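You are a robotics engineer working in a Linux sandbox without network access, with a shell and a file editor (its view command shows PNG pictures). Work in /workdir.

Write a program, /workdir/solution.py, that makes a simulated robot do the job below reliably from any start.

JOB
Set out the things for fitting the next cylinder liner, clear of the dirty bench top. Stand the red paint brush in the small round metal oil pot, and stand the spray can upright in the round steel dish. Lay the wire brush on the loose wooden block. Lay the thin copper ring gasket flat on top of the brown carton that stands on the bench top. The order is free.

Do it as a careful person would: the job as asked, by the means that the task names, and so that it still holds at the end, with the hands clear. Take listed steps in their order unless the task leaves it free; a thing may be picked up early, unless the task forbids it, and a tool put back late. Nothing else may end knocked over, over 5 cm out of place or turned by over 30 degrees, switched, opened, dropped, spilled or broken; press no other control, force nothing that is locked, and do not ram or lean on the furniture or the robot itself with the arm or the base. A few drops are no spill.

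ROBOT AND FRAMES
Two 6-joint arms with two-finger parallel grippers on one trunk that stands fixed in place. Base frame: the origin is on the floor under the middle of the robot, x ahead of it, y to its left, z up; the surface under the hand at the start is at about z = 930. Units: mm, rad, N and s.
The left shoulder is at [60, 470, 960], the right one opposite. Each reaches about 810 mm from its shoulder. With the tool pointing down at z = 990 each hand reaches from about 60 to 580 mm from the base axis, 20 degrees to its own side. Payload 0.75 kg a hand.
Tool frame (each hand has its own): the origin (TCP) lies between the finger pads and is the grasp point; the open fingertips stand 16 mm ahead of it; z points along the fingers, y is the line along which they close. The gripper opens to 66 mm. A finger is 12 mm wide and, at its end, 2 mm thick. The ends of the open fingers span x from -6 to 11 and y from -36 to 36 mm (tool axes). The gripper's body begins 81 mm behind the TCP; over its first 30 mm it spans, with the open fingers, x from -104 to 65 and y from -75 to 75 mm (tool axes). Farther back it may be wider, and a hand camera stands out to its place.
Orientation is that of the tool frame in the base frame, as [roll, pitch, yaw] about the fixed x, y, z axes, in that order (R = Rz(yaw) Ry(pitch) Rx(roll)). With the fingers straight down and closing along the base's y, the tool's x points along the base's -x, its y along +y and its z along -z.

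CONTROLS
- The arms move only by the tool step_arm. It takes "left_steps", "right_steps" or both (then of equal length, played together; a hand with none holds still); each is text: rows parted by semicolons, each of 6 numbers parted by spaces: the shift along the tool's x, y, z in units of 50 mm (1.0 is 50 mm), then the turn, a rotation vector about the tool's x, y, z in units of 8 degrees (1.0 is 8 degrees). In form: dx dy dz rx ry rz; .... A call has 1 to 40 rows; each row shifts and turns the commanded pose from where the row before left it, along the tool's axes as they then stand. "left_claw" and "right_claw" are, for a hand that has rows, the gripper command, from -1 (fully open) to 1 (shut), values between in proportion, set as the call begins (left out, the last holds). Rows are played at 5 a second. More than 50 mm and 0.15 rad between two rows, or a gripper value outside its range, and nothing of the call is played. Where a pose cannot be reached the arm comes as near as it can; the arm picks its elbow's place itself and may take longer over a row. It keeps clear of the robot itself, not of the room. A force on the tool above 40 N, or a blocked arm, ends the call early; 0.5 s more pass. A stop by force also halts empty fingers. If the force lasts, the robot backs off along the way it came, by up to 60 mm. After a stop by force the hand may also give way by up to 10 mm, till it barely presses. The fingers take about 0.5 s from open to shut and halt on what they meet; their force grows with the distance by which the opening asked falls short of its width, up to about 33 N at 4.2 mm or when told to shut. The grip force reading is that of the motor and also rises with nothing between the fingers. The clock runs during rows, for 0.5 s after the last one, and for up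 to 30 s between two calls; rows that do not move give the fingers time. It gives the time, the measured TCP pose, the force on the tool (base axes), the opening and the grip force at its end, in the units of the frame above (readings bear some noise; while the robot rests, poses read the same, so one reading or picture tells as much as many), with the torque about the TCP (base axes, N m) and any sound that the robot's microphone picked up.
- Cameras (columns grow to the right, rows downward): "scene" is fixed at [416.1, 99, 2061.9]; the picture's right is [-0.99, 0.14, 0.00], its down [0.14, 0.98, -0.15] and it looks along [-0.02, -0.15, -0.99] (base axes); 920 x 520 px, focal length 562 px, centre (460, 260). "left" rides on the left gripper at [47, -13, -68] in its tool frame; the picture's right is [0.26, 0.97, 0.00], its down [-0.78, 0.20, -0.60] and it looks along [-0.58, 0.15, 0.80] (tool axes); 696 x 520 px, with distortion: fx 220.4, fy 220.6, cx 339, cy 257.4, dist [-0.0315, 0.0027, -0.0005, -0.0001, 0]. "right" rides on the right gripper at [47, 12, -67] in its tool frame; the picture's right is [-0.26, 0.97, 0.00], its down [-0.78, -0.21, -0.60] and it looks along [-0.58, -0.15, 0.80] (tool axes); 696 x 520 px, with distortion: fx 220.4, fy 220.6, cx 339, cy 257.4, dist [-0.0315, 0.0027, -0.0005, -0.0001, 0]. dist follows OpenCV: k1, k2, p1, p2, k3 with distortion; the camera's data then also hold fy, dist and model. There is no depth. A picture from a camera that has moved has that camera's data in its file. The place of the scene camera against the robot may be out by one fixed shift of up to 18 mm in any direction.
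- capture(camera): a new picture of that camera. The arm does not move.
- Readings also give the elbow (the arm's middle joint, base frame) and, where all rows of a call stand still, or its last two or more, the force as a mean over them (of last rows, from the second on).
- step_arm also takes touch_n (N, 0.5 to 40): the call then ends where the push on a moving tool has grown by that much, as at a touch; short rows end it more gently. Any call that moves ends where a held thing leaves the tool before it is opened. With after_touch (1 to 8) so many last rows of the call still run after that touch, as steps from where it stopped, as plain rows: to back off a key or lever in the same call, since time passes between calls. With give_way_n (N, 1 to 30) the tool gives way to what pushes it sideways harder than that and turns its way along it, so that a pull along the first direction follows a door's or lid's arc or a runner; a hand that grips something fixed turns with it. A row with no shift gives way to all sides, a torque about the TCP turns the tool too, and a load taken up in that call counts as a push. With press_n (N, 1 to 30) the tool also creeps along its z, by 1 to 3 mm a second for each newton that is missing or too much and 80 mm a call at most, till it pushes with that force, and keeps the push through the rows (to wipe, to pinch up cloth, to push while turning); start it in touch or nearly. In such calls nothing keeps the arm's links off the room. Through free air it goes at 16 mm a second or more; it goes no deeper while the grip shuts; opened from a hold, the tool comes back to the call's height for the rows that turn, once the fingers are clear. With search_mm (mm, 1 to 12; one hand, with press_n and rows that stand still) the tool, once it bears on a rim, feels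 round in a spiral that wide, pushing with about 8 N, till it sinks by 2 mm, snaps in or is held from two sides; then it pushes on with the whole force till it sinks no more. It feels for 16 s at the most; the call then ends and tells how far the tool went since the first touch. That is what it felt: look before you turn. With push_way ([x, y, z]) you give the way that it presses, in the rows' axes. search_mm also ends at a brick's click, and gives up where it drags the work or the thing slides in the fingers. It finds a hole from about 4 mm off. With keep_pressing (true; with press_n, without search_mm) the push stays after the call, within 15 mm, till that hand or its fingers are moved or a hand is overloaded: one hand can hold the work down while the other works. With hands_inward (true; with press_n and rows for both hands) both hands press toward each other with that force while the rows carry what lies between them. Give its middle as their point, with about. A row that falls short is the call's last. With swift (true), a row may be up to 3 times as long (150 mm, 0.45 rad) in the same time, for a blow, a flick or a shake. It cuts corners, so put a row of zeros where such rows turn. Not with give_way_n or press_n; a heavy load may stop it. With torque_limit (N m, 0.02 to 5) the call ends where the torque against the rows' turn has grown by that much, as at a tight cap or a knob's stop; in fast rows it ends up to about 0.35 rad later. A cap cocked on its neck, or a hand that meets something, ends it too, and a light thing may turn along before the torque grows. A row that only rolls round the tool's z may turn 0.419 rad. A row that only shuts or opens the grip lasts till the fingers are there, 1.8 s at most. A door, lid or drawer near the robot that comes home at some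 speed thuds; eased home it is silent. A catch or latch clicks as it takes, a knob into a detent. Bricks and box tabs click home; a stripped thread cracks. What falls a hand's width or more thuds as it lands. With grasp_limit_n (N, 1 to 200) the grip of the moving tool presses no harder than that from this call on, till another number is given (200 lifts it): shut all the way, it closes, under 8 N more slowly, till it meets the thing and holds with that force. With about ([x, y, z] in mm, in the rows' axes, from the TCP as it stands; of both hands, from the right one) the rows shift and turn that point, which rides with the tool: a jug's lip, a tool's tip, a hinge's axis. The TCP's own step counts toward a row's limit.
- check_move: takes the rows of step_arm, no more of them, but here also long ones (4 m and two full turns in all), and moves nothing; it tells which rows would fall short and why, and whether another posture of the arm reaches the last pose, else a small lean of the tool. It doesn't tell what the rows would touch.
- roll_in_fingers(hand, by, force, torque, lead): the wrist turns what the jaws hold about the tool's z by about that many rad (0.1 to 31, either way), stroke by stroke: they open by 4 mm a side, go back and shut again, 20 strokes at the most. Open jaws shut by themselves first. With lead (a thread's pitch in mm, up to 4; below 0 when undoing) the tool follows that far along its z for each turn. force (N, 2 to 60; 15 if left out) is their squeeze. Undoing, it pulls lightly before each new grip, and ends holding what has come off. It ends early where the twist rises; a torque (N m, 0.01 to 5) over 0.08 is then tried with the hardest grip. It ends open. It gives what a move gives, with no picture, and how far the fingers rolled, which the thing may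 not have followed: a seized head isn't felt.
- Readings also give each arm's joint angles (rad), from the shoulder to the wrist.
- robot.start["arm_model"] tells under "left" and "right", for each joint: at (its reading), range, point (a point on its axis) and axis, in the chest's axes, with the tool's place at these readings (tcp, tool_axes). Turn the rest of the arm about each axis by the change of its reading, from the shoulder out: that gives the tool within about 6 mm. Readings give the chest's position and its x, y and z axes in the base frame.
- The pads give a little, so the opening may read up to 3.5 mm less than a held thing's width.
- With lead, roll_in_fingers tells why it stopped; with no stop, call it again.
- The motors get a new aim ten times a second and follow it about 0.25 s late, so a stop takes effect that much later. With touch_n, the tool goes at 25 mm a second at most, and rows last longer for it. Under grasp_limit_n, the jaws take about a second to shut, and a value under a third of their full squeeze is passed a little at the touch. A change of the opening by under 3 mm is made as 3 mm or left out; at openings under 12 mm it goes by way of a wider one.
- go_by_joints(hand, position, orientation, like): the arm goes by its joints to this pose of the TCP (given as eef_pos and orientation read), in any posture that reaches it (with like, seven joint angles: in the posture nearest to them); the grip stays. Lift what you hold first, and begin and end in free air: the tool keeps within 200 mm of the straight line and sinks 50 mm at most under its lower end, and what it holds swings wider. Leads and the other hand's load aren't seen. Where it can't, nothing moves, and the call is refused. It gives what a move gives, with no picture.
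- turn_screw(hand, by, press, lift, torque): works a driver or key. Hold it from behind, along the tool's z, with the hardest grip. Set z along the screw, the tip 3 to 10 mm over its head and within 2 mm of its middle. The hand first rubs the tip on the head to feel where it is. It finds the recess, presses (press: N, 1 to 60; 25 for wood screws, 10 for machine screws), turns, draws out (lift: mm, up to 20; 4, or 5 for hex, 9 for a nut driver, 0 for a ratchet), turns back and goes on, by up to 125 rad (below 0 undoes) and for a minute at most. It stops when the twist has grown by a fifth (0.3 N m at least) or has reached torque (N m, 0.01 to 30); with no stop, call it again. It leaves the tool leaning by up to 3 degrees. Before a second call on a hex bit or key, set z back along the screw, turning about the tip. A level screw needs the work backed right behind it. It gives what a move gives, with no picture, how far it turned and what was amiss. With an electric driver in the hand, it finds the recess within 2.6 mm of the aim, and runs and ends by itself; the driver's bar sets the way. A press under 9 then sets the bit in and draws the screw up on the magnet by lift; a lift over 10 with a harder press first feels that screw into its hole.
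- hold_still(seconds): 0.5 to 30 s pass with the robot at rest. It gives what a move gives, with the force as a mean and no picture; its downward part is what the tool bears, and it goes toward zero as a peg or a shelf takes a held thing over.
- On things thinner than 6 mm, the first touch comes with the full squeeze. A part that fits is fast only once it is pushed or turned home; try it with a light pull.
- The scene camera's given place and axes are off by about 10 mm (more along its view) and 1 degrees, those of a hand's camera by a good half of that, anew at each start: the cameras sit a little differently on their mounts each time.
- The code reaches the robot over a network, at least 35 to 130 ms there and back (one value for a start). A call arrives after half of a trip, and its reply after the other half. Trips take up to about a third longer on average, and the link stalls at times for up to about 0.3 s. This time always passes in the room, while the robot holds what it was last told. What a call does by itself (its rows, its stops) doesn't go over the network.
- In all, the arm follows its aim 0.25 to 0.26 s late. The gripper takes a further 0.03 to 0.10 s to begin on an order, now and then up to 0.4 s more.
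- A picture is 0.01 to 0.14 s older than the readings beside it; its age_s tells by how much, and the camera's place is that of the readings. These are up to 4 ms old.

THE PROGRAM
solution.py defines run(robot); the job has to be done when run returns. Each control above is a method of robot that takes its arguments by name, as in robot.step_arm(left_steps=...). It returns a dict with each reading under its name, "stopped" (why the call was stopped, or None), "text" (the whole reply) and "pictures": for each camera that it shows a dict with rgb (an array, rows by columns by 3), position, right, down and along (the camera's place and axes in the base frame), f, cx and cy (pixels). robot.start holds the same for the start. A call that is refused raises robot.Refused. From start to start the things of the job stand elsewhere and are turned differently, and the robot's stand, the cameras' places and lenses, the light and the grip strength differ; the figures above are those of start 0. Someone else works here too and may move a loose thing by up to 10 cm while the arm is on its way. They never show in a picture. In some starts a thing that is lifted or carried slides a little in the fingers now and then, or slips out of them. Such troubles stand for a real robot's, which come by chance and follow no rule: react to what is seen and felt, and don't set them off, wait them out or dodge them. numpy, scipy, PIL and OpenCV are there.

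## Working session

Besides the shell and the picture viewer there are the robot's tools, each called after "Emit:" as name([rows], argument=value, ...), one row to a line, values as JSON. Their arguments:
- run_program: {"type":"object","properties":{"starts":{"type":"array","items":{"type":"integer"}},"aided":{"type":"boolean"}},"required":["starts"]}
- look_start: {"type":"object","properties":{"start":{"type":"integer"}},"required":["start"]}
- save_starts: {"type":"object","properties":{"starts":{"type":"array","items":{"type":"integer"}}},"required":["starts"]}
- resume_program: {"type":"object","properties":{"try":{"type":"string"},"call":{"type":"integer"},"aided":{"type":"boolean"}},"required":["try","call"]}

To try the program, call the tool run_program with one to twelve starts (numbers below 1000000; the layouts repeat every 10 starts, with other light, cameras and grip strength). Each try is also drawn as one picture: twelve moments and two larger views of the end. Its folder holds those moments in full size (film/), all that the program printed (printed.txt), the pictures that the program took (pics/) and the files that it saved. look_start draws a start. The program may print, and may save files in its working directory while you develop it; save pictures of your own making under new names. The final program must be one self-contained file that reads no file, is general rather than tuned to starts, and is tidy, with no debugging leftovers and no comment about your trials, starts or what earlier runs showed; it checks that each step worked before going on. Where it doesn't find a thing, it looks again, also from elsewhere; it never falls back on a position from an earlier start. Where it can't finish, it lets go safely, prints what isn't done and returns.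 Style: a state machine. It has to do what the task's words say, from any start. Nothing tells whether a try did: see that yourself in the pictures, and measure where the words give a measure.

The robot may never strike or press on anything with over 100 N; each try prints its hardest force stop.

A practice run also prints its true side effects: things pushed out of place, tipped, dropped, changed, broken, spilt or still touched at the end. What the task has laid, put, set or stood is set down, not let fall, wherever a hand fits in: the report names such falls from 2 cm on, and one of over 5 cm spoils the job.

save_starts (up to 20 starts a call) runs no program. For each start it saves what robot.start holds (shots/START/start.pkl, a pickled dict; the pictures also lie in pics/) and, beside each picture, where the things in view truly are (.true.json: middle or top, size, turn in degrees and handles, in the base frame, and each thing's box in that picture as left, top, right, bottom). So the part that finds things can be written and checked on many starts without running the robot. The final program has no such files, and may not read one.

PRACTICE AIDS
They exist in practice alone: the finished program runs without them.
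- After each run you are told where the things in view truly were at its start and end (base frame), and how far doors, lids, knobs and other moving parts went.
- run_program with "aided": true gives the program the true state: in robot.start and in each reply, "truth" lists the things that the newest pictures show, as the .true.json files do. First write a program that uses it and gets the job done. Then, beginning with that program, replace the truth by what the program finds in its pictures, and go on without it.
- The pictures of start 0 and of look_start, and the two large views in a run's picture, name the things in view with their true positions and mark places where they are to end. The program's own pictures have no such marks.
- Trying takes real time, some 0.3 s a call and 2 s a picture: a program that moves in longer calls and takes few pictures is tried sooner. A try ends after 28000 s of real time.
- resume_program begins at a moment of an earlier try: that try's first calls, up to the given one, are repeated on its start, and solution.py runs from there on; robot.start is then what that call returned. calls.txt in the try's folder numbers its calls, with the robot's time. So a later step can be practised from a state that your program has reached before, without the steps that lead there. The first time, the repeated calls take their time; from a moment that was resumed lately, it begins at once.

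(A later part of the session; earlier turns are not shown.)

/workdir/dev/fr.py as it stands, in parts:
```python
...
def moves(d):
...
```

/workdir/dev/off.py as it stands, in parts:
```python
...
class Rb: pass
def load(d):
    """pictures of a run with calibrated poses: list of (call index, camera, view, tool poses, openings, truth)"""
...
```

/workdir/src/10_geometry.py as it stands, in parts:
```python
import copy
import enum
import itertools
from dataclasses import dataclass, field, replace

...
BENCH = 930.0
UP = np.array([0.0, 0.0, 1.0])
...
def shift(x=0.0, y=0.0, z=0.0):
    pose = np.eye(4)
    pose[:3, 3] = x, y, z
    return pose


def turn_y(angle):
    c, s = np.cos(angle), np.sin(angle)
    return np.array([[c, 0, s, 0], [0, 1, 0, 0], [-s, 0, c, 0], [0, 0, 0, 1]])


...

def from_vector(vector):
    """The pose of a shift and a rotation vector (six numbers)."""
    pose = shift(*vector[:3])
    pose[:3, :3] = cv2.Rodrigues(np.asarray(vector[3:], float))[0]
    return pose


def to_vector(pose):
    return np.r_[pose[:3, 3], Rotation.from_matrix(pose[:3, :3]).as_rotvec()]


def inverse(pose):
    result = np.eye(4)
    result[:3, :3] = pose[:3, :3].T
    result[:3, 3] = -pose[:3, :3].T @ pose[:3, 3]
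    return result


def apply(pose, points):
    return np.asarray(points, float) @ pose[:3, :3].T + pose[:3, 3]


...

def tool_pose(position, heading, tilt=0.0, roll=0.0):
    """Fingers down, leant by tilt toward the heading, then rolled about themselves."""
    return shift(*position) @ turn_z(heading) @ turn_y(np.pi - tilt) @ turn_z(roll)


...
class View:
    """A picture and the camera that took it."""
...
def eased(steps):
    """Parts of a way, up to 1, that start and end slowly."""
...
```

View /workdir/dev/h.png

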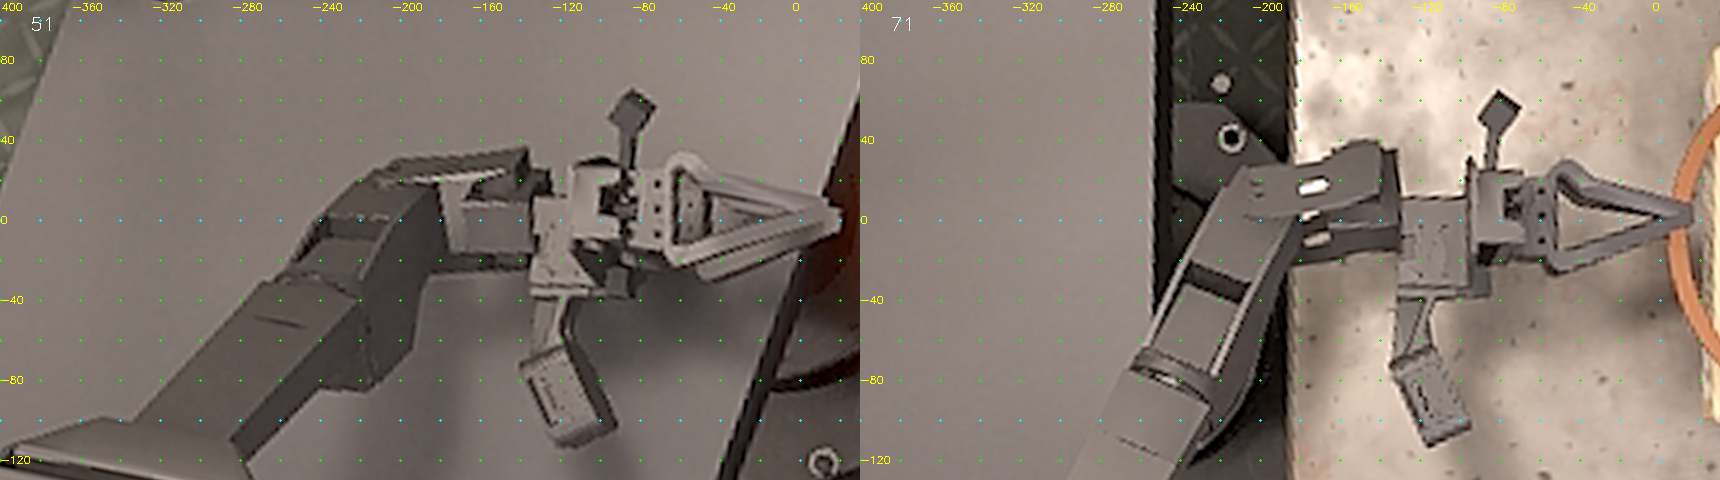

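```bash
cd /workdir; mkdir -p old && cp -r src old/src_v1 && python3 - <<'EOF'
import re
g=open('src/10_geometry.py').read()
a=g.index('def turn_y'); b=g.index('def from_vector')
g=g[:a]+'''def turn(axis, angle):
    """A turn about the x, y or z axis (0, 1, 2), or one for each of an array of angles."""
    a, b = (axis + 1) % 3, (axis + 2) % 3
    pose = np.zeros(np.shape(angle) + (4, 4))
    pose[..., axis, axis] = pose[..., 3, 3] = 1
    pose[..., a, a] = pose[..., b, b] = np.cos(angle)
    pose[..., b, a] = np.sin(angle)
    pose[..., a, b] = -pose[..., b, a]
    return pose


turn_x, turn_y, turn_z = (functools.partial(turn, axis) for axis in range(3))


'''+g[b:]
a=g.index('def apply'); b=g.index('def tool_pose')
g=g[:a]+'''def apply(poses, points):
    """Rows of points as moved by a pose, or by each of an array of poses."""
    return np.asarray(points, float) @ np.swapaxes(poses[..., :3, :3], -1, -2) + poses[..., None, :3, 3]


def between(start, end, parts):
    """The poses that lie these parts of the way along the straight line."""
    steps = np.outer(parts, to_vector(inverse(start) @ end))
    poses = np.tile(np.eye(4), (len(steps), 1, 1))
    poses[:, :3, :3], poses[:, :3, 3] = Rotation.from_rotvec(steps[:, 3:]).as_matrix(), steps[:, :3]
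    return start @ poses


def apart(first, second, lever=250.0):
    """How far two poses differ, a turn counting by the arc of a lever."""
    step = to_vector(inverse(first) @ second)
    return max(np.linalg.norm(step[:3]), lever * np.linalg.norm(step[3:]))


def bearing(vector):
    return np.arctan2(vector[1], vector[0])


'''+g[b:]
g=g.replace('import enum\n','import enum\nimport functools\n')
open('src/10_geometry.py','w').write(g)
EOF
cat > src/20_arm.py <<'EOF'


# --------------------------------------------------------------------------
# The arms
# --------------------------------------------------------------------------

class Setback(Exception):
    """A step did not work out; the state machine decides what comes next."""


def finger_points(opening):
    """Points on the outlines of both fingers, in the tool frame."""
    sections = [(16, -1, 9, 2), (4, -4, 13, 6), (-10, -7, 17, 11), (-25, -11, 22, 17),
                (-40, -16, 27, 24), (-55, -18, 32, 30), (-70, -18, 26, 34)]
    return np.array([(x, side * (opening / 2 + y), z) for side in (1, -1) for z, low, high, thick in sections
                     for x in (low, (low + high) / 2, high) for y in (0, thick)], float)


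class Arm:
    """One arm's kinematics and moves. Joints and poses are the true ones, not the read ones."""

    JOINTS = [0, 1, 3, 4, 5, 6]
    MARGIN = np.array([0.15, 0.10, 0.42, 0.15, 0.07, 0.15])
    OPEN = 66.0
    HAND_BALLS = np.array([(x, y, -98, 22) for x in (-20, 8) for y in (-55, -27, 0, 27, 55)]
                          + [(55, -13, -80, 16), (55, 13, -80, 16), (-88, 0, -113, 34), (-55, 0, -122, 24),
                             (-8, 0, -120, 36), (5, 0, -155, 42), (0, 0, -200, 45)], float)
    FOREARM_BALLS = np.array([(0, 0, z, 58 if z < 100 else 44) for z in range(-30, 300, 40)], float)
    UPPER_ARM_BALLS = np.array([(0, 0, z, 55) for z in range(100, 300, 45)], float)

    def __init__(self, robot, side):
        self.robot, self.side = robot, side
        model = robot.start["arm_model"][side]
        points = np.array(model["point"])
        self.outward = np.sign(points[1, 1])
        mirror = np.sign(model["axis"][0][2])
        self.signs = np.array([mirror, 1, 1, mirror, 1, mirror])
        self.shoulder = points[1] + np.round(robot.start["chest position"])
        upper = points[3] - points[1]
        self.upper = np.linalg.norm(upper)
        self.fore = np.linalg.norm(points[5] - points[3])
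        self.hand = np.linalg.norm(model["tcp"] - points[5])
        ahead = turn_z(mirror * model["at"][0])[:3, 0]
        self.crank = np.arctan2(upper @ ahead, upper[2]) - model["at"][1]
        limits = np.array(model["range"])[self.JOINTS]
        self.lowest, self.highest = limits[:, 0] + self.MARGIN, limits[:, 1] - self.MARGIN
        self.lowest[4] = 0.2
        self.offsets, self.mount = np.zeros(6), np.zeros(6)
        self.reading = robot.start
        self.lens = inverse(self.read_pose()) @ View(robot.start["pictures"][side]).pose
        self.start_afresh()

    def start_afresh(self):
        """Count the next rows from the measured pose."""
        self.aim, self.goal = self.read_pose(), self.joints
        self.trend, self.trim = np.zeros(6), np.zeros(6)

    def links(self, joints):
        """The frames of the upper arm, the forearm and the tool, for a set of joints or a path."""
        swing, lean, bend, twist, pitch, roll = np.asarray(joints).T
        upper = shift(*self.shoulder) @ turn_z(swing) @ turn_y(lean + self.crank)
        fore = upper @ shift(z=self.upper) @ turn_y(bend - self.crank)
        wrist = fore @ shift(z=self.fore) @ turn_z(twist) @ turn_y(pitch)
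        return upper, fore, wrist @ turn_z(roll) @ shift(z=self.hand)

    def forward(self, joints):
        return self.links(joints)[2]

    def solve(self, poses):
        """The joints of a pose or of several, with the elbow up and the wrist bent forward."""
        x, y, z = (poses[..., :3, 3] - self.hand * poses[..., :3, 2] - self.shoulder).T
        cosine = (x * x + y * y + z * z - self.upper ** 2 - self.fore ** 2) / (2 * self.upper * self.fore)
        swing, bend = np.arctan2(y, x), np.arccos(np.clip(cosine, -1, 1))
        lean = (np.arctan2(np.hypot(x, y), z)
                - np.arctan2(self.fore * np.sin(bend), self.upper + self.fore * np.cos(bend)))
        rest = turn_y(-lean - bend) @ turn_z(-swing) @ poses
        return np.stack([swing, lean - self.crank, bend + self.crank,
                         np.arctan2(rest[..., 1, 2], rest[..., 0, 2]),
                         np.arccos(np.clip(rest[..., 2, 2], -1, 1)),
                         np.arctan2(rest[..., 2, 1], -rest[..., 2, 0])], -1)

    def slack(self, path):
        """How near the joints come to their limits or to the wrist's dead point."""
        read = path - self.offsets
        return min((read - self.lowest).min(), (self.highest - read).min())

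    def balls(self, path):
        """The centres along a path, and the radii, of balls that enclose the arm behind its fingers."""
        parts = self.UPPER_ARM_BALLS, self.FOREARM_BALLS, self.HAND_BALLS
        centres = [apply(frames, part[:, :3]) for frames, part in zip(self.links(path), parts)]
        return np.concatenate(centres, -2), np.concatenate(parts)[:, 3]

    def line(self, start, *poses):
        """The path of joints on which the tool goes straight from pose to pose."""
        path = [start[None]]
        for origin, pose in zip((self.forward(start),) + poses, poses):
            parts = np.linspace(0, 1, int(apart(origin, pose) / 8) + 2)[1:]
            path.append(self.solve(between(origin, pose, parts)))
        return np.concatenate(path)

    @staticmethod
    def swing(*stops):
        """The path on which all joints turn evenly from stop to stop."""
        legs = [np.linspace(a, b, int(np.abs(b - a).max() / 0.03) + 2)[1:] for a, b in zip(stops, stops[1:])]
        return np.concatenate([stops[0][None]] + legs)

    def drawn_in(self, swing):
        """The joints that hold the hand high and near the shoulder."""
        pose = shift(*self.shoulder) @ turn_z(swing) @ tool_pose((240, 0, 275), 0, 0.25)
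        return self.solve(pose)

    def read(self, name):
        return self.reading[f"{self.side}_{name}"]

    def read_pose(self):
        pose = shift(*self.read("eef_pos"))
        pose[:3, :3] = Rotation.from_euler("xyz", self.read("orientation")).as_matrix()
        return pose

    def read_joints(self):
        coarse = np.array(self.read("joint angles"))[self.JOINTS] * self.signs
        fine = self.solve(self.read_pose())
        return fine if np.abs(fine - coarse).max() < 0.01 else coarse

    @property
    def joints(self):
        return self.read_joints() + self.offsets

    @property
    def pose(self):
        return self.forward(self.joints)

    @property
    def opening(self):
        return self.read("grip_width")

    def camera_pose(self, read_joints, offsets, mount):
        return self.forward(read_joints + offsets) @ from_vector(mount) @ self.lens

    def lead(self, joints):
        """How far the motors must be sent beyond these joints against friction and weight."""
        reach = np.linalg.norm((self.forward(joints) @ [0, 0, -self.hand, 1])[:2] - self.shoulder[:2]) / 400
        sag = np.array([0, -0.7 * reach, -0.18, 0, 0, 0])
        friction = np.array([0.18, 0.5 + 0.4 * reach, 0.52, 0.28, 0.33, 0.35])
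        return np.radians(sag + friction * self.trend) + self.trim

    def play(self, stops, opening=None, **options):
        """Play one row for each set of joints; a call that ends early is a setback."""
        if opening is not None:
            options[f"{self.side}_claw"] = float(1 - 2 * np.clip(opening / self.OPEN, 0, 1))
        aims = [self.aim]
        for joints in stops:
            self.trend = np.clip(self.trend + (joints - self.goal) / 0.002, -1, 1)
            self.goal = joints
            end = self.forward(joints + self.lead(joints) - self.offsets)
            aims.extend(between(aims[-1], end, np.linspace(0, 1, int(apart(aims[-1], end, 320) / 45) + 2)[1:]))
        steps = [to_vector(inverse(a) @ b) for a, b in zip(aims, aims[1:])]
        rows = [" ".join(f"{v:.5f}" for v in np.r_[step[:3] / 50, np.degrees(step[3:]) / 8]) for step in steps]
        for first in range(0, len(rows), 40):
            options[f"{self.side}_steps"] = "; ".join(rows[first:first + 40])
            self.reading = self.robot.step_arm(**options)
            if self.reading.get("stopped"):
                self.start_afresh()
                raise Setback(self.reading["stopped"])
            if any(key.startswith(f"{self.side} hand out of reach") for key in self.reading):
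                self.reading = self.robot.go_by_joints(hand=self.side, position=self.read("eef_pos"),
                                                       orientation=self.read("orientation"),
                                                       like=self.read("joint angles"))
                self.start_afresh()
                raise Setback(f"the {self.side} arm fell short")
        self.aim = aims[-1]

    def follow(self, path, pace, **options):
        """Go along a path at about pace mm a row, starting and ending slowly."""
        tools = self.forward(path)
        strides = np.max([np.linalg.norm(np.diff(tools[:, :3, 3], axis=0), axis=1),
                          180 * np.linalg.norm(np.diff(tools[:, :3, :3], axis=0), axis=(1, 2)),
                          200 * np.abs(np.diff(path, axis=0)).max(1)], 0)
        way = np.r_[0, np.cumsum(strides + 1e-6)]
        marks = way[-1] * eased(way[-1] / pace)
        self.play(np.stack([np.interp(marks, way, joint) for joint in path.T], -1), **options)

    def rest(self, rows=1, **options):
        self.play([self.goal] * rows, **options)

    def settle(self, tolerance=1.5, tries=6):
        """Nudge the joints that friction has left short of the goal."""
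        for _ in range(tries):
            if apart(self.pose, self.forward(self.goal), 85) < tolerance:
                break
            error = self.goal - self.joints
            off = np.abs(error) > np.radians([0.07, 0.08, 0.08, 0.15, 0.15, 0.25])
            onward = error * self.trend > 0
            self.trim = np.clip(self.trim + error * off * onward, -0.025, 0.025)
            self.trend = np.where(off & ~onward, np.sign(error), self.trend)
            self.rest()
EOF
cat > src/40_world.py <<'EOF'


# --------------------------------------------------------------------------
# The things and the room they leave
# --------------------------------------------------------------------------

class Solid(NamedTuple):
    """An upright box with rounded corners in a thing's frame; a cylinder is all corner."""

    middle: float
    half_length: float
    half_width: float
    corner: float
    bottom: float
    top: float

    def distance(self, points):
        x = np.abs(points[..., 0] - self.middle) - self.half_length + self.corner
        y = np.abs(points[..., 1]) - self.half_width + self.corner
        side = np.hypot(np.maximum(x, 0), np.maximum(y, 0)) + np.minimum(np.maximum(x, y), 0) - self.corner
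        end = np.maximum(self.bottom - points[..., 2], points[..., 2] - self.top)
        return np.hypot(np.maximum(side, 0), np.maximum(end, 0)) + np.minimum(np.maximum(side, end), 0)

    def hull(self):
        """Points round the solid's bottom and top."""
        if self.corner:
            flat = circle(self.corner, max(8, int(self.corner / 3)))
        else:
            flat = [(x, y) for x in np.linspace(-self.half_length, self.half_length, int(self.half_length / 8))
                    for y in (-self.half_width, self.half_width)]
        return np.array([(self.middle + x, y, z) for x, y in flat for z in (self.bottom, self.top)])


def circle(radius, count):
    angles = np.linspace(0, 2 * np.pi, count, endpoint=False)
    return radius * np.stack([np.cos(angles), np.sin(angles)], -1)


def cylinder(radius, bottom, top):
    return Solid(0, radius, radius, radius, bottom, top)


class Thing:
    """Its frame lies in the middle of its underside, with x along it, from a handle to a head."""

    def __init__(self, name, *solids):
        self.name, self.solids = name, solids
        self.hull = np.concatenate([solid.hull() for solid in solids])
        self.height = self.hull[:, 2].max()


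PAINT_BRUSH = Thing("paint brush", Solid(-44, 44, 12, 0, 0, 13), Solid(44, 44, 20.5, 0, 0, 13))
POT = Thing("oil pot", cylinder(44, 0, 60))
CAN = Thing("spray can", cylinder(32.5, 0, 155), cylinder(19, 155, 200), cylinder(24, 200, 214))
DISH = Thing("steel dish", cylinder(75, 0, 42))
WIRE_BRUSH = Thing("wire brush", Solid(-70, 63, 11.5, 0, 26, 40), Solid(63, 70, 15, 0, 0, 40))
BLOCK = Thing("wooden block", Solid(0, 117.5, 25, 0, 0, 40))
RING = Thing("copper ring", cylinder(96, 0, 2))
CARTON = Thing("carton", Solid(0, 95, 95, 0, 0, 70))
THINGS = [CARTON, BLOCK, WIRE_BRUSH, RING, PAINT_BRUSH, POT, DISH, CAN]


class World:
    """Where the things and the bench's front edge were last seen."""

    def __init__(self):
        self.poses = {}
        self.edge = -np.inf

    def distance(self, points, skip=()):
        """How far the points are from the bench and the things, less those to skip."""
        ahead, above = self.edge - points[..., 0], points[..., 2] - BENCH
        gaps = np.hypot(np.maximum(ahead, 0), np.maximum(above, 0)) + np.minimum(np.maximum(ahead, above), 0)
        if BENCH in skip:
            gaps = np.full_like(gaps, np.inf)
        for thing, pose in self.poses.items():
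            if thing not in skip:
                local = (points - pose[:3, 3]) @ pose[:3, :3]
                for solid in thing.solids:
                    gaps = np.minimum(gaps, solid.distance(local))
        return gaps

    def room(self, arm, path, opening, near=(), load=None):
        """The least room along a path, in mm; a hundredth of a rad to a joint's limit counts as one.

        The fingers and the load, a thing with its pose in the tool frame, may touch what is near."""
        room = min(100 * arm.slack(path), 100 * (0.3 - np.abs(np.diff(path, axis=0)).max(initial=0)) * 4)
        if room < 0:
            return room
        tools, carried = arm.forward(path), (load[0],) if load else ()
        centres, radii = arm.balls(path)
        room = min(room, (self.distance(centres, carried) - radii).min())
        points = finger_points(opening)
        if load:
            points = np.r_[points, apply(load[1], load[0].hull)]
        return min(room, self.distance(apply(tools, points), near + carried).min() + 5)

    def route(self, arm, start, end, opening, load=None):
        """The room on a swing from joints to joints, arched as high as need be, and its path."""
        wanted = min(AMPLE, self.room(arm, np.array([start]), opening, load=load) - 3,
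                     self.room(arm, np.array([end]), opening, load=load) - 3)
        lean, best = np.array([0, -0.15, 0, 0, 0, 0]), (-np.inf, None)
        for first, last in sorted(itertools.product(range(5), repeat=2), key=sum):
            path = arm.swing(start, start + first * lean, end + last * lean, end)
            best = max(best, (self.room(arm, path, opening, load=load), path), key=lambda option: option[0])
            if best[0] >= wanted:
                break
        return best
EOF
sed -i 's/^from dataclasses import .*/from dataclasses import dataclass\nfrom typing import NamedTuple/; s/^UP = .*/UP = np.array([0.0, 0.0, 1.0])\nAMPLE = 30.0/' src/10_geometry.py; head -20 src/10_geometry.py
```

```text
import copy
import enum
import functools
import itertools
from dataclasses import dataclass
from typing import NamedTuple

import cv2
import numpy as np
from scipy.optimize import least_squares
from scipy.spatial.transform import Rotation

BENCH = 930.0
UP = np.array([0.0, 0.0, 1.0])
AMPLE = 30.0


# --------------------------------------------------------------------------
# Geometry: poses are 4 x 4 matrices, lengths mm, angles rad
# --------------------------------------------------------------------------
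```

```bash
cd /workdir; python3 - <<'EOF'
w=open('src/40_world.py').read()
a=w.index('    def room(self')
w=w[:a]+'''    def strain(self, arm, path, opening, near=(), load=None, margin=0.0):
        """What a path costs for its nearness to things and joint limits; infinite where it is blocked.

        The fingers and the load, a thing with its pose in the tool frame, may touch what is near."""
        path = np.atleast_2d(path)
        slack = arm.slack(path)
        if slack < 0 or np.abs(np.diff(path, axis=0)).max(initial=0) > 0.2:
            return np.inf
        carried = (load[0],) if load else ()
        centres, radii = arm.balls(path)
        points = np.r_[finger_points(opening), apply(load[1], load[0].hull)] if load else finger_points(opening)
        rooms = np.array([200 * slack, (self.distance(centres, carried) - radii).min() - margin,
                          self.distance(apply(arm.forward(path), points), near + carried).min() - margin])
        return np.inf if rooms.min() < 0 else 10 * (np.clip(1 - rooms / AMPLE, 0, 1) ** 2).sum()

    def route(self, arm, start, end, opening, load=None, margin=0.0):
        """The cost and the path of a swing from joints to joints, arched as high as need be."""
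        lean, best = np.array([0, -0.15, 0, 0, 0, 0]), (np.inf, None)
        for first, last in sorted(itertools.product(range(5), repeat=2), key=sum):
            arch = 0.3 * (first + last)
            if arch >= best[0]:
                break
            path = arm.swing(start, start + first * lean, end + last * lean, end)
            cost = arch + self.strain(arm, path, opening, load=load, margin=margin)
            if cost < best[0]:
                best = cost, path
        return best
'''
open('src/40_world.py','w').write(w)
EOF
cat > src/60_errands.py <<'EOF'


# --------------------------------------------------------------------------
# Errands: the ways to grip each thing and to set it down
# --------------------------------------------------------------------------

PAD = shift(3, 0, 2)
BOTH_WAYS = (0.0, np.pi)


def grip_at(point, heading, tilt, roll=0.0):
    """The tool pose that has the middle of its pads at a point."""
    return tool_pose(point, heading, tilt, roll) @ inverse(PAD)


def clear_of(height, tool, gap):
    """The tool pose raised or lowered till its fingers end this gap above a height."""
    return shift(z=height + gap - apply(tool, finger_points(0))[:, 2].min()) @ tool


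class Errand:
    """Grip a thing, carry it and set it down. Grasps and goals come with a cost each."""

    thing = target = None
    opening = Arm.OPEN          # of the fingers on their way in and out
    widths = (0.0, 0.0)         # the openings at which the fingers hold the thing
    standoff = 70.0             # how far behind the grasp the hand stops to look
    rises = (15, 30, 45, 60)    # of the load above the higher of its two places
    level = True                # whether the load has to keep level on its way
    press = 2.0                 # how far the hand is sent on once the load has landed
    near = ()                   # what the load may touch on its way

    def grasps(self, world):
        raise NotImplementedError

    def goals(self, world, pose):
        raise NotImplementedError


class StandCan(Errand):
    """The can is too wide for the fingers, so they take its collar from the side, below the button."""

    thing, target, widths, standoff, rises = CAN, DISH, (28.0, 46.0), 80.0, (55, 70, 85)
    COLLAR, FLOOR = 184.0, 2.0

    def grasps(self, world):
        collar = world.poses[CAN][:3] @ [0, 0, self.COLLAR, 1]
        return [(abs(tilt - 1.1) * 3 + (roll > 0), grip_at(collar, heading, tilt, roll))
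                for heading in np.radians(range(-90, 121, 15)) for tilt in (0.7, 0.9, 1.1, 1.3) for roll in BOTH_WAYS]

    def goals(self, world, pose):
        return [(abs(angle), shift(*world.poses[DISH][:3, 3] + self.FLOOR * UP) @ turn_z(angle))
                for angle in np.radians(range(-90, 91, 15))]


class StandPaintBrush(Errand):
    """The brush is turned bristles down and left leaning a little against the pot's rim."""

    thing, target, widths, opening, level, rises = PAINT_BRUSH, POT, (8.0, 28.0), 50.0, False, (80,)
    HOLD, FLOOR, FOOT, LEAN = -35.0, 3.0, 19.0, np.radians(9)

    def grasps(self, world):
        pose = world.poses[PAINT_BRUSH]
        point = pose[:3] @ [self.HOLD, 0, 6.5, 1]
        return [(abs(tilt - 0.3), clear_of(point[2] - 6.5, grip_at(point, bearing(pose[:, 0]), tilt, roll), 1.0))
                for tilt in np.radians(range(-15, 46, 15)) for roll in BOTH_WAYS]

    def goals(self, world, pose):
        foot = shift(*world.poses[POT][:3, 3] + self.FLOOR * UP)
        leaning = shift(self.FOOT) @ turn_y(np.pi / 2 + self.LEAN)
        return [(0.0, foot @ turn_z(side) @ leaning @ turn_x(face) @ shift(-88, 0, -6.5))
                for side in np.radians(range(0, 360, 15)) for face in BOTH_WAYS]


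class LayWireBrush(Errand):
    """The brush is held across its head, where it balances, and laid along the block."""

    thing, target, widths, opening = WIRE_BRUSH, BLOCK, (20.0, 36.0), 56.0
    HOLD = 30.0

    def grasps(self, world):
        pose = world.poses[WIRE_BRUSH]
        return [(abs(tilt), grip_at(pose[:3] @ [self.HOLD, 0, 35, 1], bearing(pose[:, 0]), tilt, roll))
                for tilt in np.radians(range(-60, 61, 15)) for roll in BOTH_WAYS]

    def goals(self, world, pose):
        return [(0.0, world.poses[BLOCK] @ turn_z(way) @ shift(-15, 0, BLOCK.height)) for way in BOTH_WAYS]


class DrawRingOut(Errand):
    """The ring is too thin to lift off the bench, so it is first slid part way over the edge."""

    thing, widths, opening, rises, near = RING, (4.0, 14.0), 30.0, (4,), (BENCH,)
    BAND, OVERHANG = 91.0, 42.0

    def grasps(self, world):
        pose = world.poses[RING]
        return [(4 * abs(side - np.pi) + 2 * abs(tilt),
                 clear_of(BENCH, grip_at((pose @ turn_z(side))[:3] @ [self.BAND, 0, 0, 1],
                                         side + np.pi / 2, tilt, roll), -2.0))
                for side in np.radians(range(120, 241, 20)) for tilt in np.radians(range(-40, 41, 20))
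                for roll in BOTH_WAYS]

    def goals(self, world, pose):
        return [(abs(aside) / 20, shift(world.edge + 96 - self.OVERHANG, pose[1, 3] + aside, BENCH))
                for aside in range(-120, 121, 30)]


class LayRing(Errand):
    """The overhanging band is pinched by its faces; the fingers stay beside the carton as they lay it."""

    thing, target, widths, opening, standoff, rises = RING, CARTON, (0.7, 5.0), 36.0, 45.0, (25, 40)
    HOLD, DROOP, press = 96.0, np.radians(3), 0.0

    def grasps(self, world):
        pose = world.poses[RING]
        return [(3 * abs(heading), grip_at((pose @ turn_z(heading))[:3] @ [2 - self.HOLD, 0, 1, 1],
                                           heading, np.pi / 2, roll))
                for heading in np.radians(range(-30, 31, 10)) for roll in (np.pi / 2, -np.pi / 2)]

    def goals(self, world, pose):
        raise NotImplementedError


EOF
```

```text
(no output)
```

```bash
cd /workdir; cat > src/60_errands.py <<'EOF'


# --------------------------------------------------------------------------
# Errands: the ways to grip each thing and to set it down
# --------------------------------------------------------------------------

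PAD = shift(3, 0, 2)
BOTH_WAYS = (0.0, np.pi)


def grip_at(point, heading, tilt, roll=0.0):
    """The tool pose that has the middle of its pads at a point."""
    return tool_pose(point, heading, tilt, roll) @ inverse(PAD)


def clear_of(height, tool, gap):
    """The tool pose raised or lowered till its fingers end this gap above a height."""
    return shift(z=height + gap - apply(tool, finger_points(0))[:, 2].min()) @ tool


@dataclass
class Plan:
    """One of an errand's grasps or goals, and the path that leads to the place before it."""

    cost: float = np.inf
    arm: Arm = None
    choice: int = None
    path: np.ndarray = None


class Errand:
    """Grip a thing, carry it and set it down. Grasps and goals are tool poses, each with a cost."""

    thing = target = None
    opening = parting = Arm.OPEN    # of the fingers on their way in, and on their way out
    widths = None                   # the openings at which the fingers hold the thing
    standoff = 70.0                 # how far behind the grasp the hand stops to look
    rises = (15, 30, 45, 60, 90)    # of the load above its goal
    level = True                    # whether the load has to keep level on its way
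    press = 2.0                     # how far the hand is sent on once the load has landed
    brushes = ()                    # what the load may touch on its way

    def grasps(self, world):
        raise NotImplementedError

    def goals(self, world, tool, grip):
        raise NotImplementedError

    def way_in(self, arm, tool):
        return arm.line(arm.solve(tool @ shift(z=-self.standoff)), tool)

    def plan_grasp(self, world, arms):
        """The cheapest grasp from which the thing can also be set down."""
        options = []
        for arm, (choice, (cost, tool)) in itertools.product(arms, enumerate(self.grasps(world))):
            if arm.slack(arm.solve(tool)) > 0:
                cost += world.strain(arm, self.way_in(arm, tool), self.opening, (self.thing, BENCH) + self.brushes)
                options.append((cost, choice, arm, tool))
        best = Plan()
        for cost, choice, arm, tool in sorted(options, key=lambda option: option[0]):
            if cost >= best.cost:
                break
            way = self.way_in(arm, tool)
            cost += self.plan_carry(world, arm, way[-1], inverse(tool) @ world.poses[self.thing], best.cost - cost).cost
            if cost < best.cost:
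                extra, path = world.reach(arm, way[0], self.opening)
                if cost + extra < best.cost:
                    best = Plan(cost + extra, arm, choice, path)
        return best

    def plan_carry(self, world, arm, joints, grip, limit=np.inf):
        """The cheapest goal for the thing as it lies in the fingers."""
        tool, load, near = arm.forward(joints), (self.thing, grip), (self.thing, self.target, BENCH)
        width, options = np.mean(self.widths or self.opening), []
        for choice, (cost, goal) in enumerate(self.goals(world, tool, grip)):
            if arm.slack(arm.solve(goal)) > 0:
                options.append((cost + world.strain(arm, self.way_in(arm, goal), self.parting, near), choice, goal))
        best = Plan(limit)
        for cost, choice, goal in sorted(options, key=lambda option: option[0]):
            climb = np.subtract(*(apply(pose @ grip, self.thing.hull)[:, 2].min() for pose in (goal, tool)))
            for rise in self.rises:
                total = cost + (rise - self.rises[0]) / 10
                if total >= best.cost:
                    break
                lift = arm.line(joints, shift(z=max(climb + rise, 0)) @ tool)
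                lower = arm.line(arm.solve(shift(z=rise) @ goal), goal)
                total += world.strain(arm, lift, width, near + self.brushes)
                total += world.strain(arm, lower, width, near, load)
                if total >= best.cost:
                    continue
                if self.level:
                    way = arm.line(lift[-1], arm.forward(lower[0]))
                    total += world.strain(arm, way, width, self.brushes, load)
                else:
                    extra, way = world.route(arm, lift[-1], lower[0], width, load)
                    total += extra
                total += 0.5 * np.abs(lower[0] - joints).max()
                if total < best.cost:
                    best = Plan(total, arm, choice, np.r_[lift, way])
        return best if best.arm else Plan()


class StandCan(Errand):
    """The can is too wide for the fingers, so they take its collar from the side, below the button."""

    thing, target, widths, standoff, rises = CAN, DISH, (28.0, 46.0), 80.0, (55, 70, 85)
    COLLAR, FLOOR = 184.0, 2.0

    def grasps(self, world):
        collar = world.poses[CAN][:3] @ [0, 0, self.COLLAR, 1]
        return [(3 * abs(tilt - 1.1) + (roll > 0), grip_at(collar, heading, tilt, roll))
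                for heading in np.radians(range(-90, 121, 15)) for tilt in (0.7, 0.9, 1.1, 1.3) for roll in BOTH_WAYS]

    def goals(self, world, tool, grip):
        floor = shift(*world.poses[DISH][:3, 3] + self.FLOOR * UP)
        return [(0.0, floor @ turn_z(angle) @ inverse(grip)) for angle in np.radians(range(-90, 91, 15))]


class StandPaintBrush(Errand):
    """The brush is turned bristles down and left leaning a little against the pot's rim."""

    thing, target, widths, level, rises = PAINT_BRUSH, POT, (8.0, 28.0), False, (78,)
    opening, parting = 44.0, 40.0
    HOLD, FLOOR, FOOT, LEAN = -35.0, 3.0, 19.0, np.radians(9)

    def grasps(self, world):
        pose = world.poses[PAINT_BRUSH]
        point = pose[:3] @ [self.HOLD, 0, 6.5, 1]
        return [(3 * abs(tilt - 0.3), clear_of(point[2] - 6.5, grip_at(point, bearing(pose[:, 0]), tilt, roll), 1.0))
                for tilt in np.radians(range(-15, 46, 15)) for roll in BOTH_WAYS]

    def goals(self, world, tool, grip):
        floor = shift(*world.poses[POT][:3, 3] + self.FLOOR * UP)
        leaning = shift(self.FOOT) @ turn_y(np.pi / 2 + self.LEAN)
        return [(0.0, floor @ turn_z(side) @ leaning @ turn_x(face) @ shift(-88, 0, -6.5) @ inverse(grip))
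                for side in np.radians(range(0, 360, 15)) for face in BOTH_WAYS]


class LayWireBrush(Errand):
    """The brush is held across its head, where it balances, and laid along the block."""

    thing, target, widths, opening, parting = WIRE_BRUSH, BLOCK, (20.0, 36.0), 48.0, 39.0
    HOLD = 30.0

    def grasps(self, world):
        pose = world.poses[WIRE_BRUSH]
        return [(2 * abs(tilt), grip_at(pose[:3] @ [self.HOLD, 0, 36, 1], bearing(pose[:, 0]), tilt, roll))
                for tilt in np.radians(range(-60, 61, 15)) for roll in BOTH_WAYS]

    def goals(self, world, tool, grip):
        return [(abs(aside) / 3, world.poses[BLOCK] @ turn_z(way) @ shift(-15, aside, BLOCK.height) @ inverse(grip))
                for way in BOTH_WAYS for aside in (0, -4, 4)]


class DrawRingOut(Errand):
    """The ring is too thin to lift off the bench, so it is first slid part way over the edge."""

    thing, widths, opening, parting, rises, press, brushes = RING, (4.0, 14.0), 30.0, 30.0, (4,), 0.0, (BENCH, CARTON, BLOCK)
    BAND, OVERHANG = 91.0, 42.0

    def grasps(self, world):
        pose = world.poses[RING]
        return [(4 * abs(side - np.pi) + 3 * abs(tilt),
                 clear_of(BENCH, grip_at((pose @ turn_z(side))[:3] @ [self.BAND, 0, 0, 1],
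                                         side + np.pi / 2, tilt, roll), -2.0))
                for side in np.radians(range(120, 241, 20)) for tilt in np.radians(range(-40, 41, 20))
                for roll in BOTH_WAYS]

    def goals(self, world, tool, grip):
        ring = (tool @ grip)[:3, 3]
        return [(0.0, shift(world.edge + 96 - self.OVERHANG, ring[1], BENCH) @ inverse(grip))]


class LayRing(Errand):
    """The overhanging band is pinched by its faces; the fingers stay beside the carton as they lay it."""

    thing, target, widths, opening, parting = RING, CARTON, (0.7, 5.0), 36.0, 24.0
    standoff, rises, press = 45.0, (30, 45), 0.0
    HOLD, PITCH = 95.0, np.radians(4)

    def grasps(self, world):
        pose = world.poses[RING]
        return [(3 * abs(heading), grip_at((pose @ turn_z(heading))[:3] @ [2 - self.HOLD, 0, 1, 1],
                                           heading, np.pi / 2, roll))
                for heading in np.radians(range(-30, 31, 10)) for roll in (np.pi / 2, -np.pi / 2)]

    def goals(self, world, tool, grip):
        carton, roll = world.poses[CARTON], np.sign(tool_pose((0, 0, 0), 0, np.pi / 2, np.pi / 2)[2, 1] * tool[2, 1]) * np.pi / 2
        return [(6 * abs(askew), carton @ turn_z(side + askew)
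                 @ grip_at((-95 / np.cos(askew) - 19, 0, CARTON.height + 12), 0, np.pi / 2 - self.PITCH, roll))
                for side in np.radians(range(0, 360, 90)) for askew in np.radians(range(-30, 31, 10))]


class CentreRing(Errand):
    """The fingertips push the ring by its overhanging rim to the middle of the carton."""

    thing, target, opening, parting = RING, CARTON, 20.0, 20.0
    standoff, rises, press, brushes = 30.0, (0,), 0.0, (CARTON,)

    def grasps(self, world):
        ring = world.poses[RING][:3, 3]
        heading = bearing(world.poses[CARTON][:3, 3] - ring)
        return [(3 * abs(tilt - 1.2) + 10 * abs(askew), shift(*ring) @ turn_z(heading + askew)
                 @ tool_pose((-101, 0, 1), 0, tilt, roll) @ shift(-4, 0, -16))
                for tilt in (1.0, 1.1, 1.2, 1.3) for askew in (0, -0.2, 0.2) for roll in BOTH_WAYS]

    def goals(self, world, tool, grip):
        way = (world.poses[CARTON] - tool @ grip)[:2, 3]
        return [(0.0, shift(*way * (1 + 2 / np.linalg.norm(way))) @ tool)]
EOF
cat >> src/40_world.py <<'EOF'

    def reach(self, arm, end, opening, margin=0.0):
        """The cost and the path of an empty hand's way to some joints; it swings far only while drawn in."""
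        start = arm.goal
        if abs(end[0] - start[0]) < 0.9 and apart(arm.forward(start), arm.forward(end), 0) < 350:
            return self.route(arm, start, end, opening, margin=margin)
        stops = [arm.drawn_in(np.clip(joints[0] * arm.outward, -1.2, 1.2) * arm.outward) for joints in (start, end)]
        (first, out), (last, back) = (self.route(arm, *pair, opening, margin=margin)
                                      for pair in ((start, stops[0]), (stops[1], end)))
        return (first + last, np.r_[out, arm.swing(*stops), back]) if first + last < np.inf else (np.inf, None)
EOF
cat > dev/plan0.py <<'EOF'
exec(open('/workdir/dev/off.py').read())
NAMES={'paint brush':PAINT_BRUSH,'oil pot':POT,'spray can':CAN,'steel parts dish':DISH,'wire brush':WIRE_BRUSH,'wooden block':BLOCK,'copper gasket':RING,'liner seals box':CARTON}
def start_world(s):
    r=Rb(); r.start=pickle.load(open(f'/workdir/shots/{s}/start.pkl','rb')); arms=[Arm(r,k) for k in('left','right')]
    w=World()
    for t in json.load(open(f'/workdir/shots/{s}/pics/000_scene.true.json'))['things']:
        if t['name'] in NAMES:
            th=NAMES[t['name']]; w.poses[th]=shift(*t['centre'][:2],BENCH)@turn_z(0 if th in(POT,CAN,DISH,RING) else np.radians(t['yaw']))
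    w.edge=w.poses[CARTON][0,3]-320
    for a in arms: a.goal=a.drawn_in(1.15*a.outward)
    return w,arms
def simulate(w,arms,errands,quiet=False):
    tot=[]
    for e in errands:
        t=time.time(); p=e.plan_grasp(w,arms)
        if not p.arm: print('  ',type(e).__name__,'NO PLAN'); tot.append(np.inf); continue
        G=e.grasps(w)[p.choice][1]; grip=inverse(G)@w.poses[e.thing]; c=e.plan_carry(w,p.arm,p.arm.solve(G),grip); P=e.goals(w,G,grip)[c.choice][1]
        w.poses[e.thing]=P@grip; tot.append(p.cost)
        if e.thing is RING: w.poses[RING]=shift(*w.poses[RING][:2,3],BENCH+(70 if e.target else 0))
        f=lambda T:'h%4.0f t%3.0f xz%+.1f'%(np.degrees(bearing(T[:,2])),np.degrees(np.arccos(-T[2,2])),T[2,0])
        if not quiet: print('  ',type(e).__name__[:12].ljust(12),p.arm.side[0],'cost %4.1f %4.1f'%(p.cost,c.cost),f(G),np.degrees(p.arm.solve(G)).round().astype(int),'->',f(P),np.degrees(p.arm.solve(P)).round().astype(int),'%.1fs'%(time.time()-t))
    return tot
if __name__=='__main__':
  for s in range(10):
    w,arms=start_world(s); print(s)
    simulate(w,arms,[StandCan(),StandPaintBrush(),LayWireBrush(),DrawRingOut(),LayRing(),CentreRing()])
EOF
python3 dev/plan0.py
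```

```text
0
   StandCan     r cost  1.9  1.9 h -60 t 63 xz-0.9 [ 40  -1 101 -62  94 104] -> h -45 t 63 xz-0.9 [ 34  18  75 -63  79  88] 2.2s
   StandPaintBr r cost  2.9  2.8 h   8 t 15 xz-0.3 [ 54   3 110 -13  58  52] -> h -15 t 66 xz+0.9 [ 44  28  73 -69  57 -92] 4.5s
   LayWireBrush l cost  4.4  3.1 h   0 t 30 xz-0.5 [-26  12  97  18  45 -37] -> h -19 t 30 xz-0.5 [-34  27  66   9  58 -18] 0.1s
   DrawRingOut  r cost  0.1  0.1 h -90 t  0 xz+0.0 [ 64  37  58   0  86 -26] -> h -90 t  0 xz+0.0 [ 70  31  67   0  82 -20] 0.2s
   LayRing      r cost  8.6  8.3 h   0 t 90 xz-0.0 [ 94  44  88 -87  93  42] -> h   0 t 86 xz-0.0 [ 66  42  72 -96  66  24] 0.8s
   CentreRing   l cost  0.0  0.0 h   0 t 69 xz-0.9 [-66  36  70  74  62 -98] -> h   0 t 69 xz-0.9 [-64  38  66  73  61 -95] 0.1s
1
   StandCan     r cost  1.9  1.9 h 105 t 63 xz-0.9 [   1    0   99   61   98 -105] -> h  60 t 63 xz-0.9 [  5  22  68  59  59 -73] 2.8s
   StandPaintBr r cost  9.5  8.6 h 161 t  0 xz-0.0 [  42   39   54    0   88 -119] -> h -15 t 81 xz+1.0 [ 45  46  52 -84  59 -86] 1.1s
   LayWireBrush l cost 19.5 18.2 h -70 t 30 xz-0.5 [  5  29  72 -30  74  82] -> h  -0 t 30 xz-0.5 [-35  35  54  18  67 -38] 0.1s
   DrawRingOut  l cost  0.1  0.1 h -90 t  0 xz+0.0 [ -56   31   68    0   82 -146] -> h -90 t  0 xz+0.0 [ -62   25   78    0   78 -152] 0.1s
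   LayRing      r cost 11.4 11.1 h   0 t 90 xz-0.0 [ 88  52  71 -91  88  34] -> h  30 t 86 xz-0.0 [  51   31   90 -141   34   58] 0.8s
   CentreRing   r cost  6.2  5.9 h  30 t 74 xz-1.0 [  51   26   93 -119   23  127] -> h  30 t 74 xz-1.0 [  49   32   82 -111   20  117] 0.1s
2
   StandCan     r cost  1.9  1.9 h  90 t 63 xz-0.9 [ -3 -30 128  63  89 -99] -> h  60 t 63 xz-0.9 [ 19   4  95  59  43 -72] 3.0s
   StandPaintBr r cost  3.3  3.2 h 103 t 15 xz+0.3 [ 37   4 109  16  62 107] -> h  -0 t 84 xz-1.0 [ 59  37  70 -93  59 106] 1.6s
   LayWireBrush l cost  2.6  2.0 h  -6 t 15 xz-0.3 [  9   6 101  -5  58  17] -> h  -3 t 15 xz-0.3 [-21  24  67   5  74 -19] 0.2s
   DrawRingOut  l cost  0.1  0.1 h -90 t  0 xz-0.0 [-61   6 105   0  69  29] -> h -90 t  0 xz-0.0 [-69   2 111   0  68  21] 0.1s
   LayRing      l cost  8.7  8.4 h   0 t 90 xz-0.0 [-104   28  124   78   96  -63] -> h   0 t 86 xz-0.0 [-63  17 116 106  68 -45] 0.7s
   CentreRing   l cost  0.0  0.0 h   0 t 69 xz-0.9 [ -64    9  114   85   57 -117] -> h   0 t 69 xz-0.9 [ -60   11  112   86   54 -115] 0.0s
3
   StandCan     r cost  1.9  1.9 h  90 t 63 xz-0.9 [  6 -12 113  64  80 -97] -> h  60 t 63 xz-0.9 [ 16  14  80  57  47 -70] 2.8s
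   StandPaintBr r cost  2.1  2.0 h 107 t 15 xz+0.3 [ 49  10 101  14  62 116] -> h  15 t 66 xz-0.9 [ 57  28  73 -66  42  79] 3.7s
   LayWireBrush l cost  1.9  1.9 h -34 t  0 xz-0.0 [ 1 12 92  0 76 35] -> h  -7 t  0 xz-0.0 [-15  25  65   0  90  -8] 0.1s
   DrawRingOut  l cost  0.0  0.0 h -90 t  0 xz-0.0 [-64   3 108   0  68  26] -> h -90 t  0 xz-0.0 [-69   1 112   0  67  21] 0.1s
   LayRing      l cost  8.7  8.4 h   0 t 90 xz-0.0 [-104   28  125   77   96  -64] -> h   0 t 86 xz-0.0 [-63  17 116 106  68 -45] 0.6s
   CentreRing   l cost  0.0  0.0 h   0 t 69 xz-0.9 [ -64    9  114   85   57 -117] -> h   0 t 69 xz-0.9 [ -60   11  112   86   54 -115] 0.0s
4
   StandCan     r cost  1.8  1.8 h -30 t 63 xz-0.9 [ 57 -18 119 -64  83  98] -> h  -0 t 63 xz-0.9 [ 47   5  93 -61  48  76] 2.9s
   StandPaintBr l cost  2.8  2.1 h-112 t 30 xz-0.5 [-52  40  55 -27  71  66] -> h -30 t 69 xz+0.9 [-54  24  83  76  23  96] 0.6s
   LayWireBrush l cost 15.8 15.8 h-119 t  0 xz+0.0 [ -4  13  91   0  76 -65] -> h 180 t  0 xz+0.0 [-25  23  68   0  89 -25] 0.5s
   DrawRingOut  l cost  0.1  0.1 h -90 t  0 xz-0.0 [-61   6 105   0  69  29] -> h -90 t  0 xz-0.0 [-69   2 111   0  68  21] 0.1s
   LayRing      l cost 11.4 11.1 h   0 t 90 xz-0.0 [-104   28  124   78   96  -63] -> h  30 t 86 xz-0.0 [-68  43  69  83  96 -23] 0.7s
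   CentreRing   l cost  5.8  5.8 h  30 t 69 xz-0.9 [ -69   38   66   67   93 -107] -> h  30 t 69 xz-0.9 [ -65   37   68   68   89 -106] 0.2s
5
   StandCan     r cost  1.8  1.8 h 105 t 63 xz-0.9 [   2   -1  101   61   97 -105] -> h  60 t 63 xz-0.9 [ -3  12  84  63  64 -83] 2.9s
   StandPaintBr r cost  3.0  2.9 h  -9 t 15 xz+0.3 [  52    9  102  -15   62 -113] -> h   0 t 66 xz-0.9 [ 36  28  73 -64  37  75] 3.2s
   LayWireBrush l cost  3.9  2.6 h -55 t 30 xz-0.5 [ -8  20  85 -26  56  58] -> h  -0 t 30 xz-0.5 [-35  37  50  18  69 -38] 0.1s
   DrawRingOut  l cost  0.1  0.1 h -90 t  0 xz-0.0 [-64  37  58   0  86  26] -> h -90 t  0 xz-0.0 [-70  31  67   0  82  20] 0.2s
   LayRing      l cost  8.6  8.3 h   0 t 90 xz-0.0 [-94  44  88  87  93 -42] -> h   0 t 86 xz-0.0 [-66  42  72  96  66 -24] 0.7s
   CentreRing   l cost  0.0  0.0 h   0 t 69 xz-0.9 [-66  36  70  74  62 -98] -> h   0 t 69 xz-0.9 [-64  39  66  73  61 -95] 0.1s
6
   StandCan     r cost  2.0  2.0 h -60 t 63 xz-0.9 [ 39   4  95 -62  94 102] -> h -15 t 63 xz-0.9 [ 28  23  67 -53  49  64] 2.1s
   StandPaintBr r cost  2.6  2.5 h  32 t 15 xz-0.3 [ 45   7 105  -4  54  14] -> h  60 t 66 xz+0.9 [ 27  29  72  63  34 106] 2.1s
   LayWireBrush l cost  4.1  2.8 h -77 t 30 xz-0.5 [  1  31  67 -30  77  84] -> h  -2 t 30 xz-0.5 [-31  33  56  16  65 -32] 0.1s
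   DrawRingOut  l cost  0.0  0.0 h -90 t  0 xz+0.0 [ -61   35   61    0   84 -151] -> h -90 t  0 xz+0.0 [ -64   32   66    0   82 -154] 0.1s
   LayRing      l cost  9.9  9.6 h   0 t 90 xz-0.0 [-88  43  92  92  88 -44] -> h   0 t 86 xz-0.0 [-58  38  79 102  60 -29] 0.6s
   CentreRing   l cost  0.0  0.0 h   0 t 69 xz-0.9 [-58  32  77  77  55 -99] -> h   0 t 69 xz-0.9 [-56  35  73  76  53 -96] 0.1s
7
   StandCan     r cost  1.8  1.8 h -45 t 63 xz-0.9 [ 33 -17 117 -65  75  94] -> h -15 t 63 xz-0.9 [ 24   7  90 -58  42  70] 2.6s
   StandPaintBr r cost  2.7  2.5 h -99 t 15 xz+0.3 [ 44  11  99  -9  82 -35] -> h  -0 t 84 xz-1.0 [  39   33   77 -105   41  114] 1.2s
   LayWireBrush l cost 18.9 17.6 h  14 t 30 xz-0.5 [-30  17  90  26  54 -56] -> h  -0 t 30 xz-0.5 [-40  39  46  20  72 -43] 0.1s
   DrawRingOut  l cost  0.1  0.1 h -90 t  0 xz-0.0 [-64  37  58   0  86  26] -> h -90 t  0 xz-0.0 [-70  31  67   0  82  20] 0.1s
   LayRing      r cost 11.1 10.8 h   0 t 90 xz-0.0 [ 94  44  88 -87  93  42] -> h  30 t 86 xz-0.0 [  52   21  109 -146   41   64] 0.7s
   CentreRing   r cost  7.6  7.3 h  30 t 74 xz-1.0 [  52   15  111 -129   28  139] -> h  30 t 74 xz-1.0 [  50   20  102 -127   25  136] 0.1s
8
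   StandCan     r cost  1.9  1.9 h -60 t 63 xz-0.9 [ 34 -22 122 -63  89 100] -> h -15 t 63 xz-0.9 [ 25   7  91 -58  43  71] 2.7s
   StandPaintBr r cost  2.4  2.3 h -87 t 15 xz+0.3 [ 40  20  85 -12  84 -50] -> h  15 t 66 xz-0.9 [ 34  20  86 -62  20  69] 3.5s
   LayWireBrush l cost  3.0  2.4 h 113 t 15 xz+0.3 [-17  33  61  12  96  51] -> h  -1 t 15 xz+0.3 [-35  36  48   8  84 146] 0.1s
   DrawRingOut  r cost  0.1  0.1 h -90 t  0 xz+0.0 [ 64  37  58   0  86 -26] -> h -90 t  0 xz+0.0 [ 70  31  67   0  82 -20] 0.1s
   LayRing      l cost  8.6  8.3 h   0 t 90 xz-0.0 [-94  44  88  87  93 -42] -> h   0 t 86 xz-0.0 [-66  42  72  96  66 -24] 0.7s
   CentreRing   r cost  0.0  0.0 h   0 t 69 xz-0.9 [ 66  36  70 -74  62  98] -> h   0 t 69 xz-0.9 [ 64  39  66 -73  61  95] 0.1s
9
   StandCan     r cost  1.8  1.8 h -60 t 63 xz-0.9 [ 47   3  97 -60 100 106] -> h -15 t 63 xz-0.9 [ 52  15  79 -63  67  83] 2.8s
   StandPaintBr r cost  2.6  2.5 h -31 t 15 xz+0.3 [ 68  19  87 -15  76 -77] -> h  30 t 66 xz-0.9 [ 53  23  80 -61  24  69] 5.2s
   LayWireBrush l cost  3.4  2.9 h -24 t 15 xz-0.3 [ -3   7 100  -6  59  24] -> h  -5 t 15 xz-0.3 [-21  25  66   4  75 -17] 0.3s
   DrawRingOut  l cost  0.1  0.1 h -90 t  0 xz-0.0 [-61   6 105   0  69  29] -> h -90 t  0 xz-0.0 [-69   2 111   0  68  21] 0.1s
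   LayRing      l cost  8.7  8.4 h   0 t 90 xz-0.0 [-104   28  124   78   96  -63] -> h   0 t 86 xz-0.0 [-63  17 116 106  68 -45] 0.7s
   CentreRing   l cost  0.0  0.0 h   0 t 69 xz-0.9 [ -64    9  114   85   57 -117] -> h   0 t 69 xz-0.9 [ -60   11  112   86   54 -115] 0.0s
```

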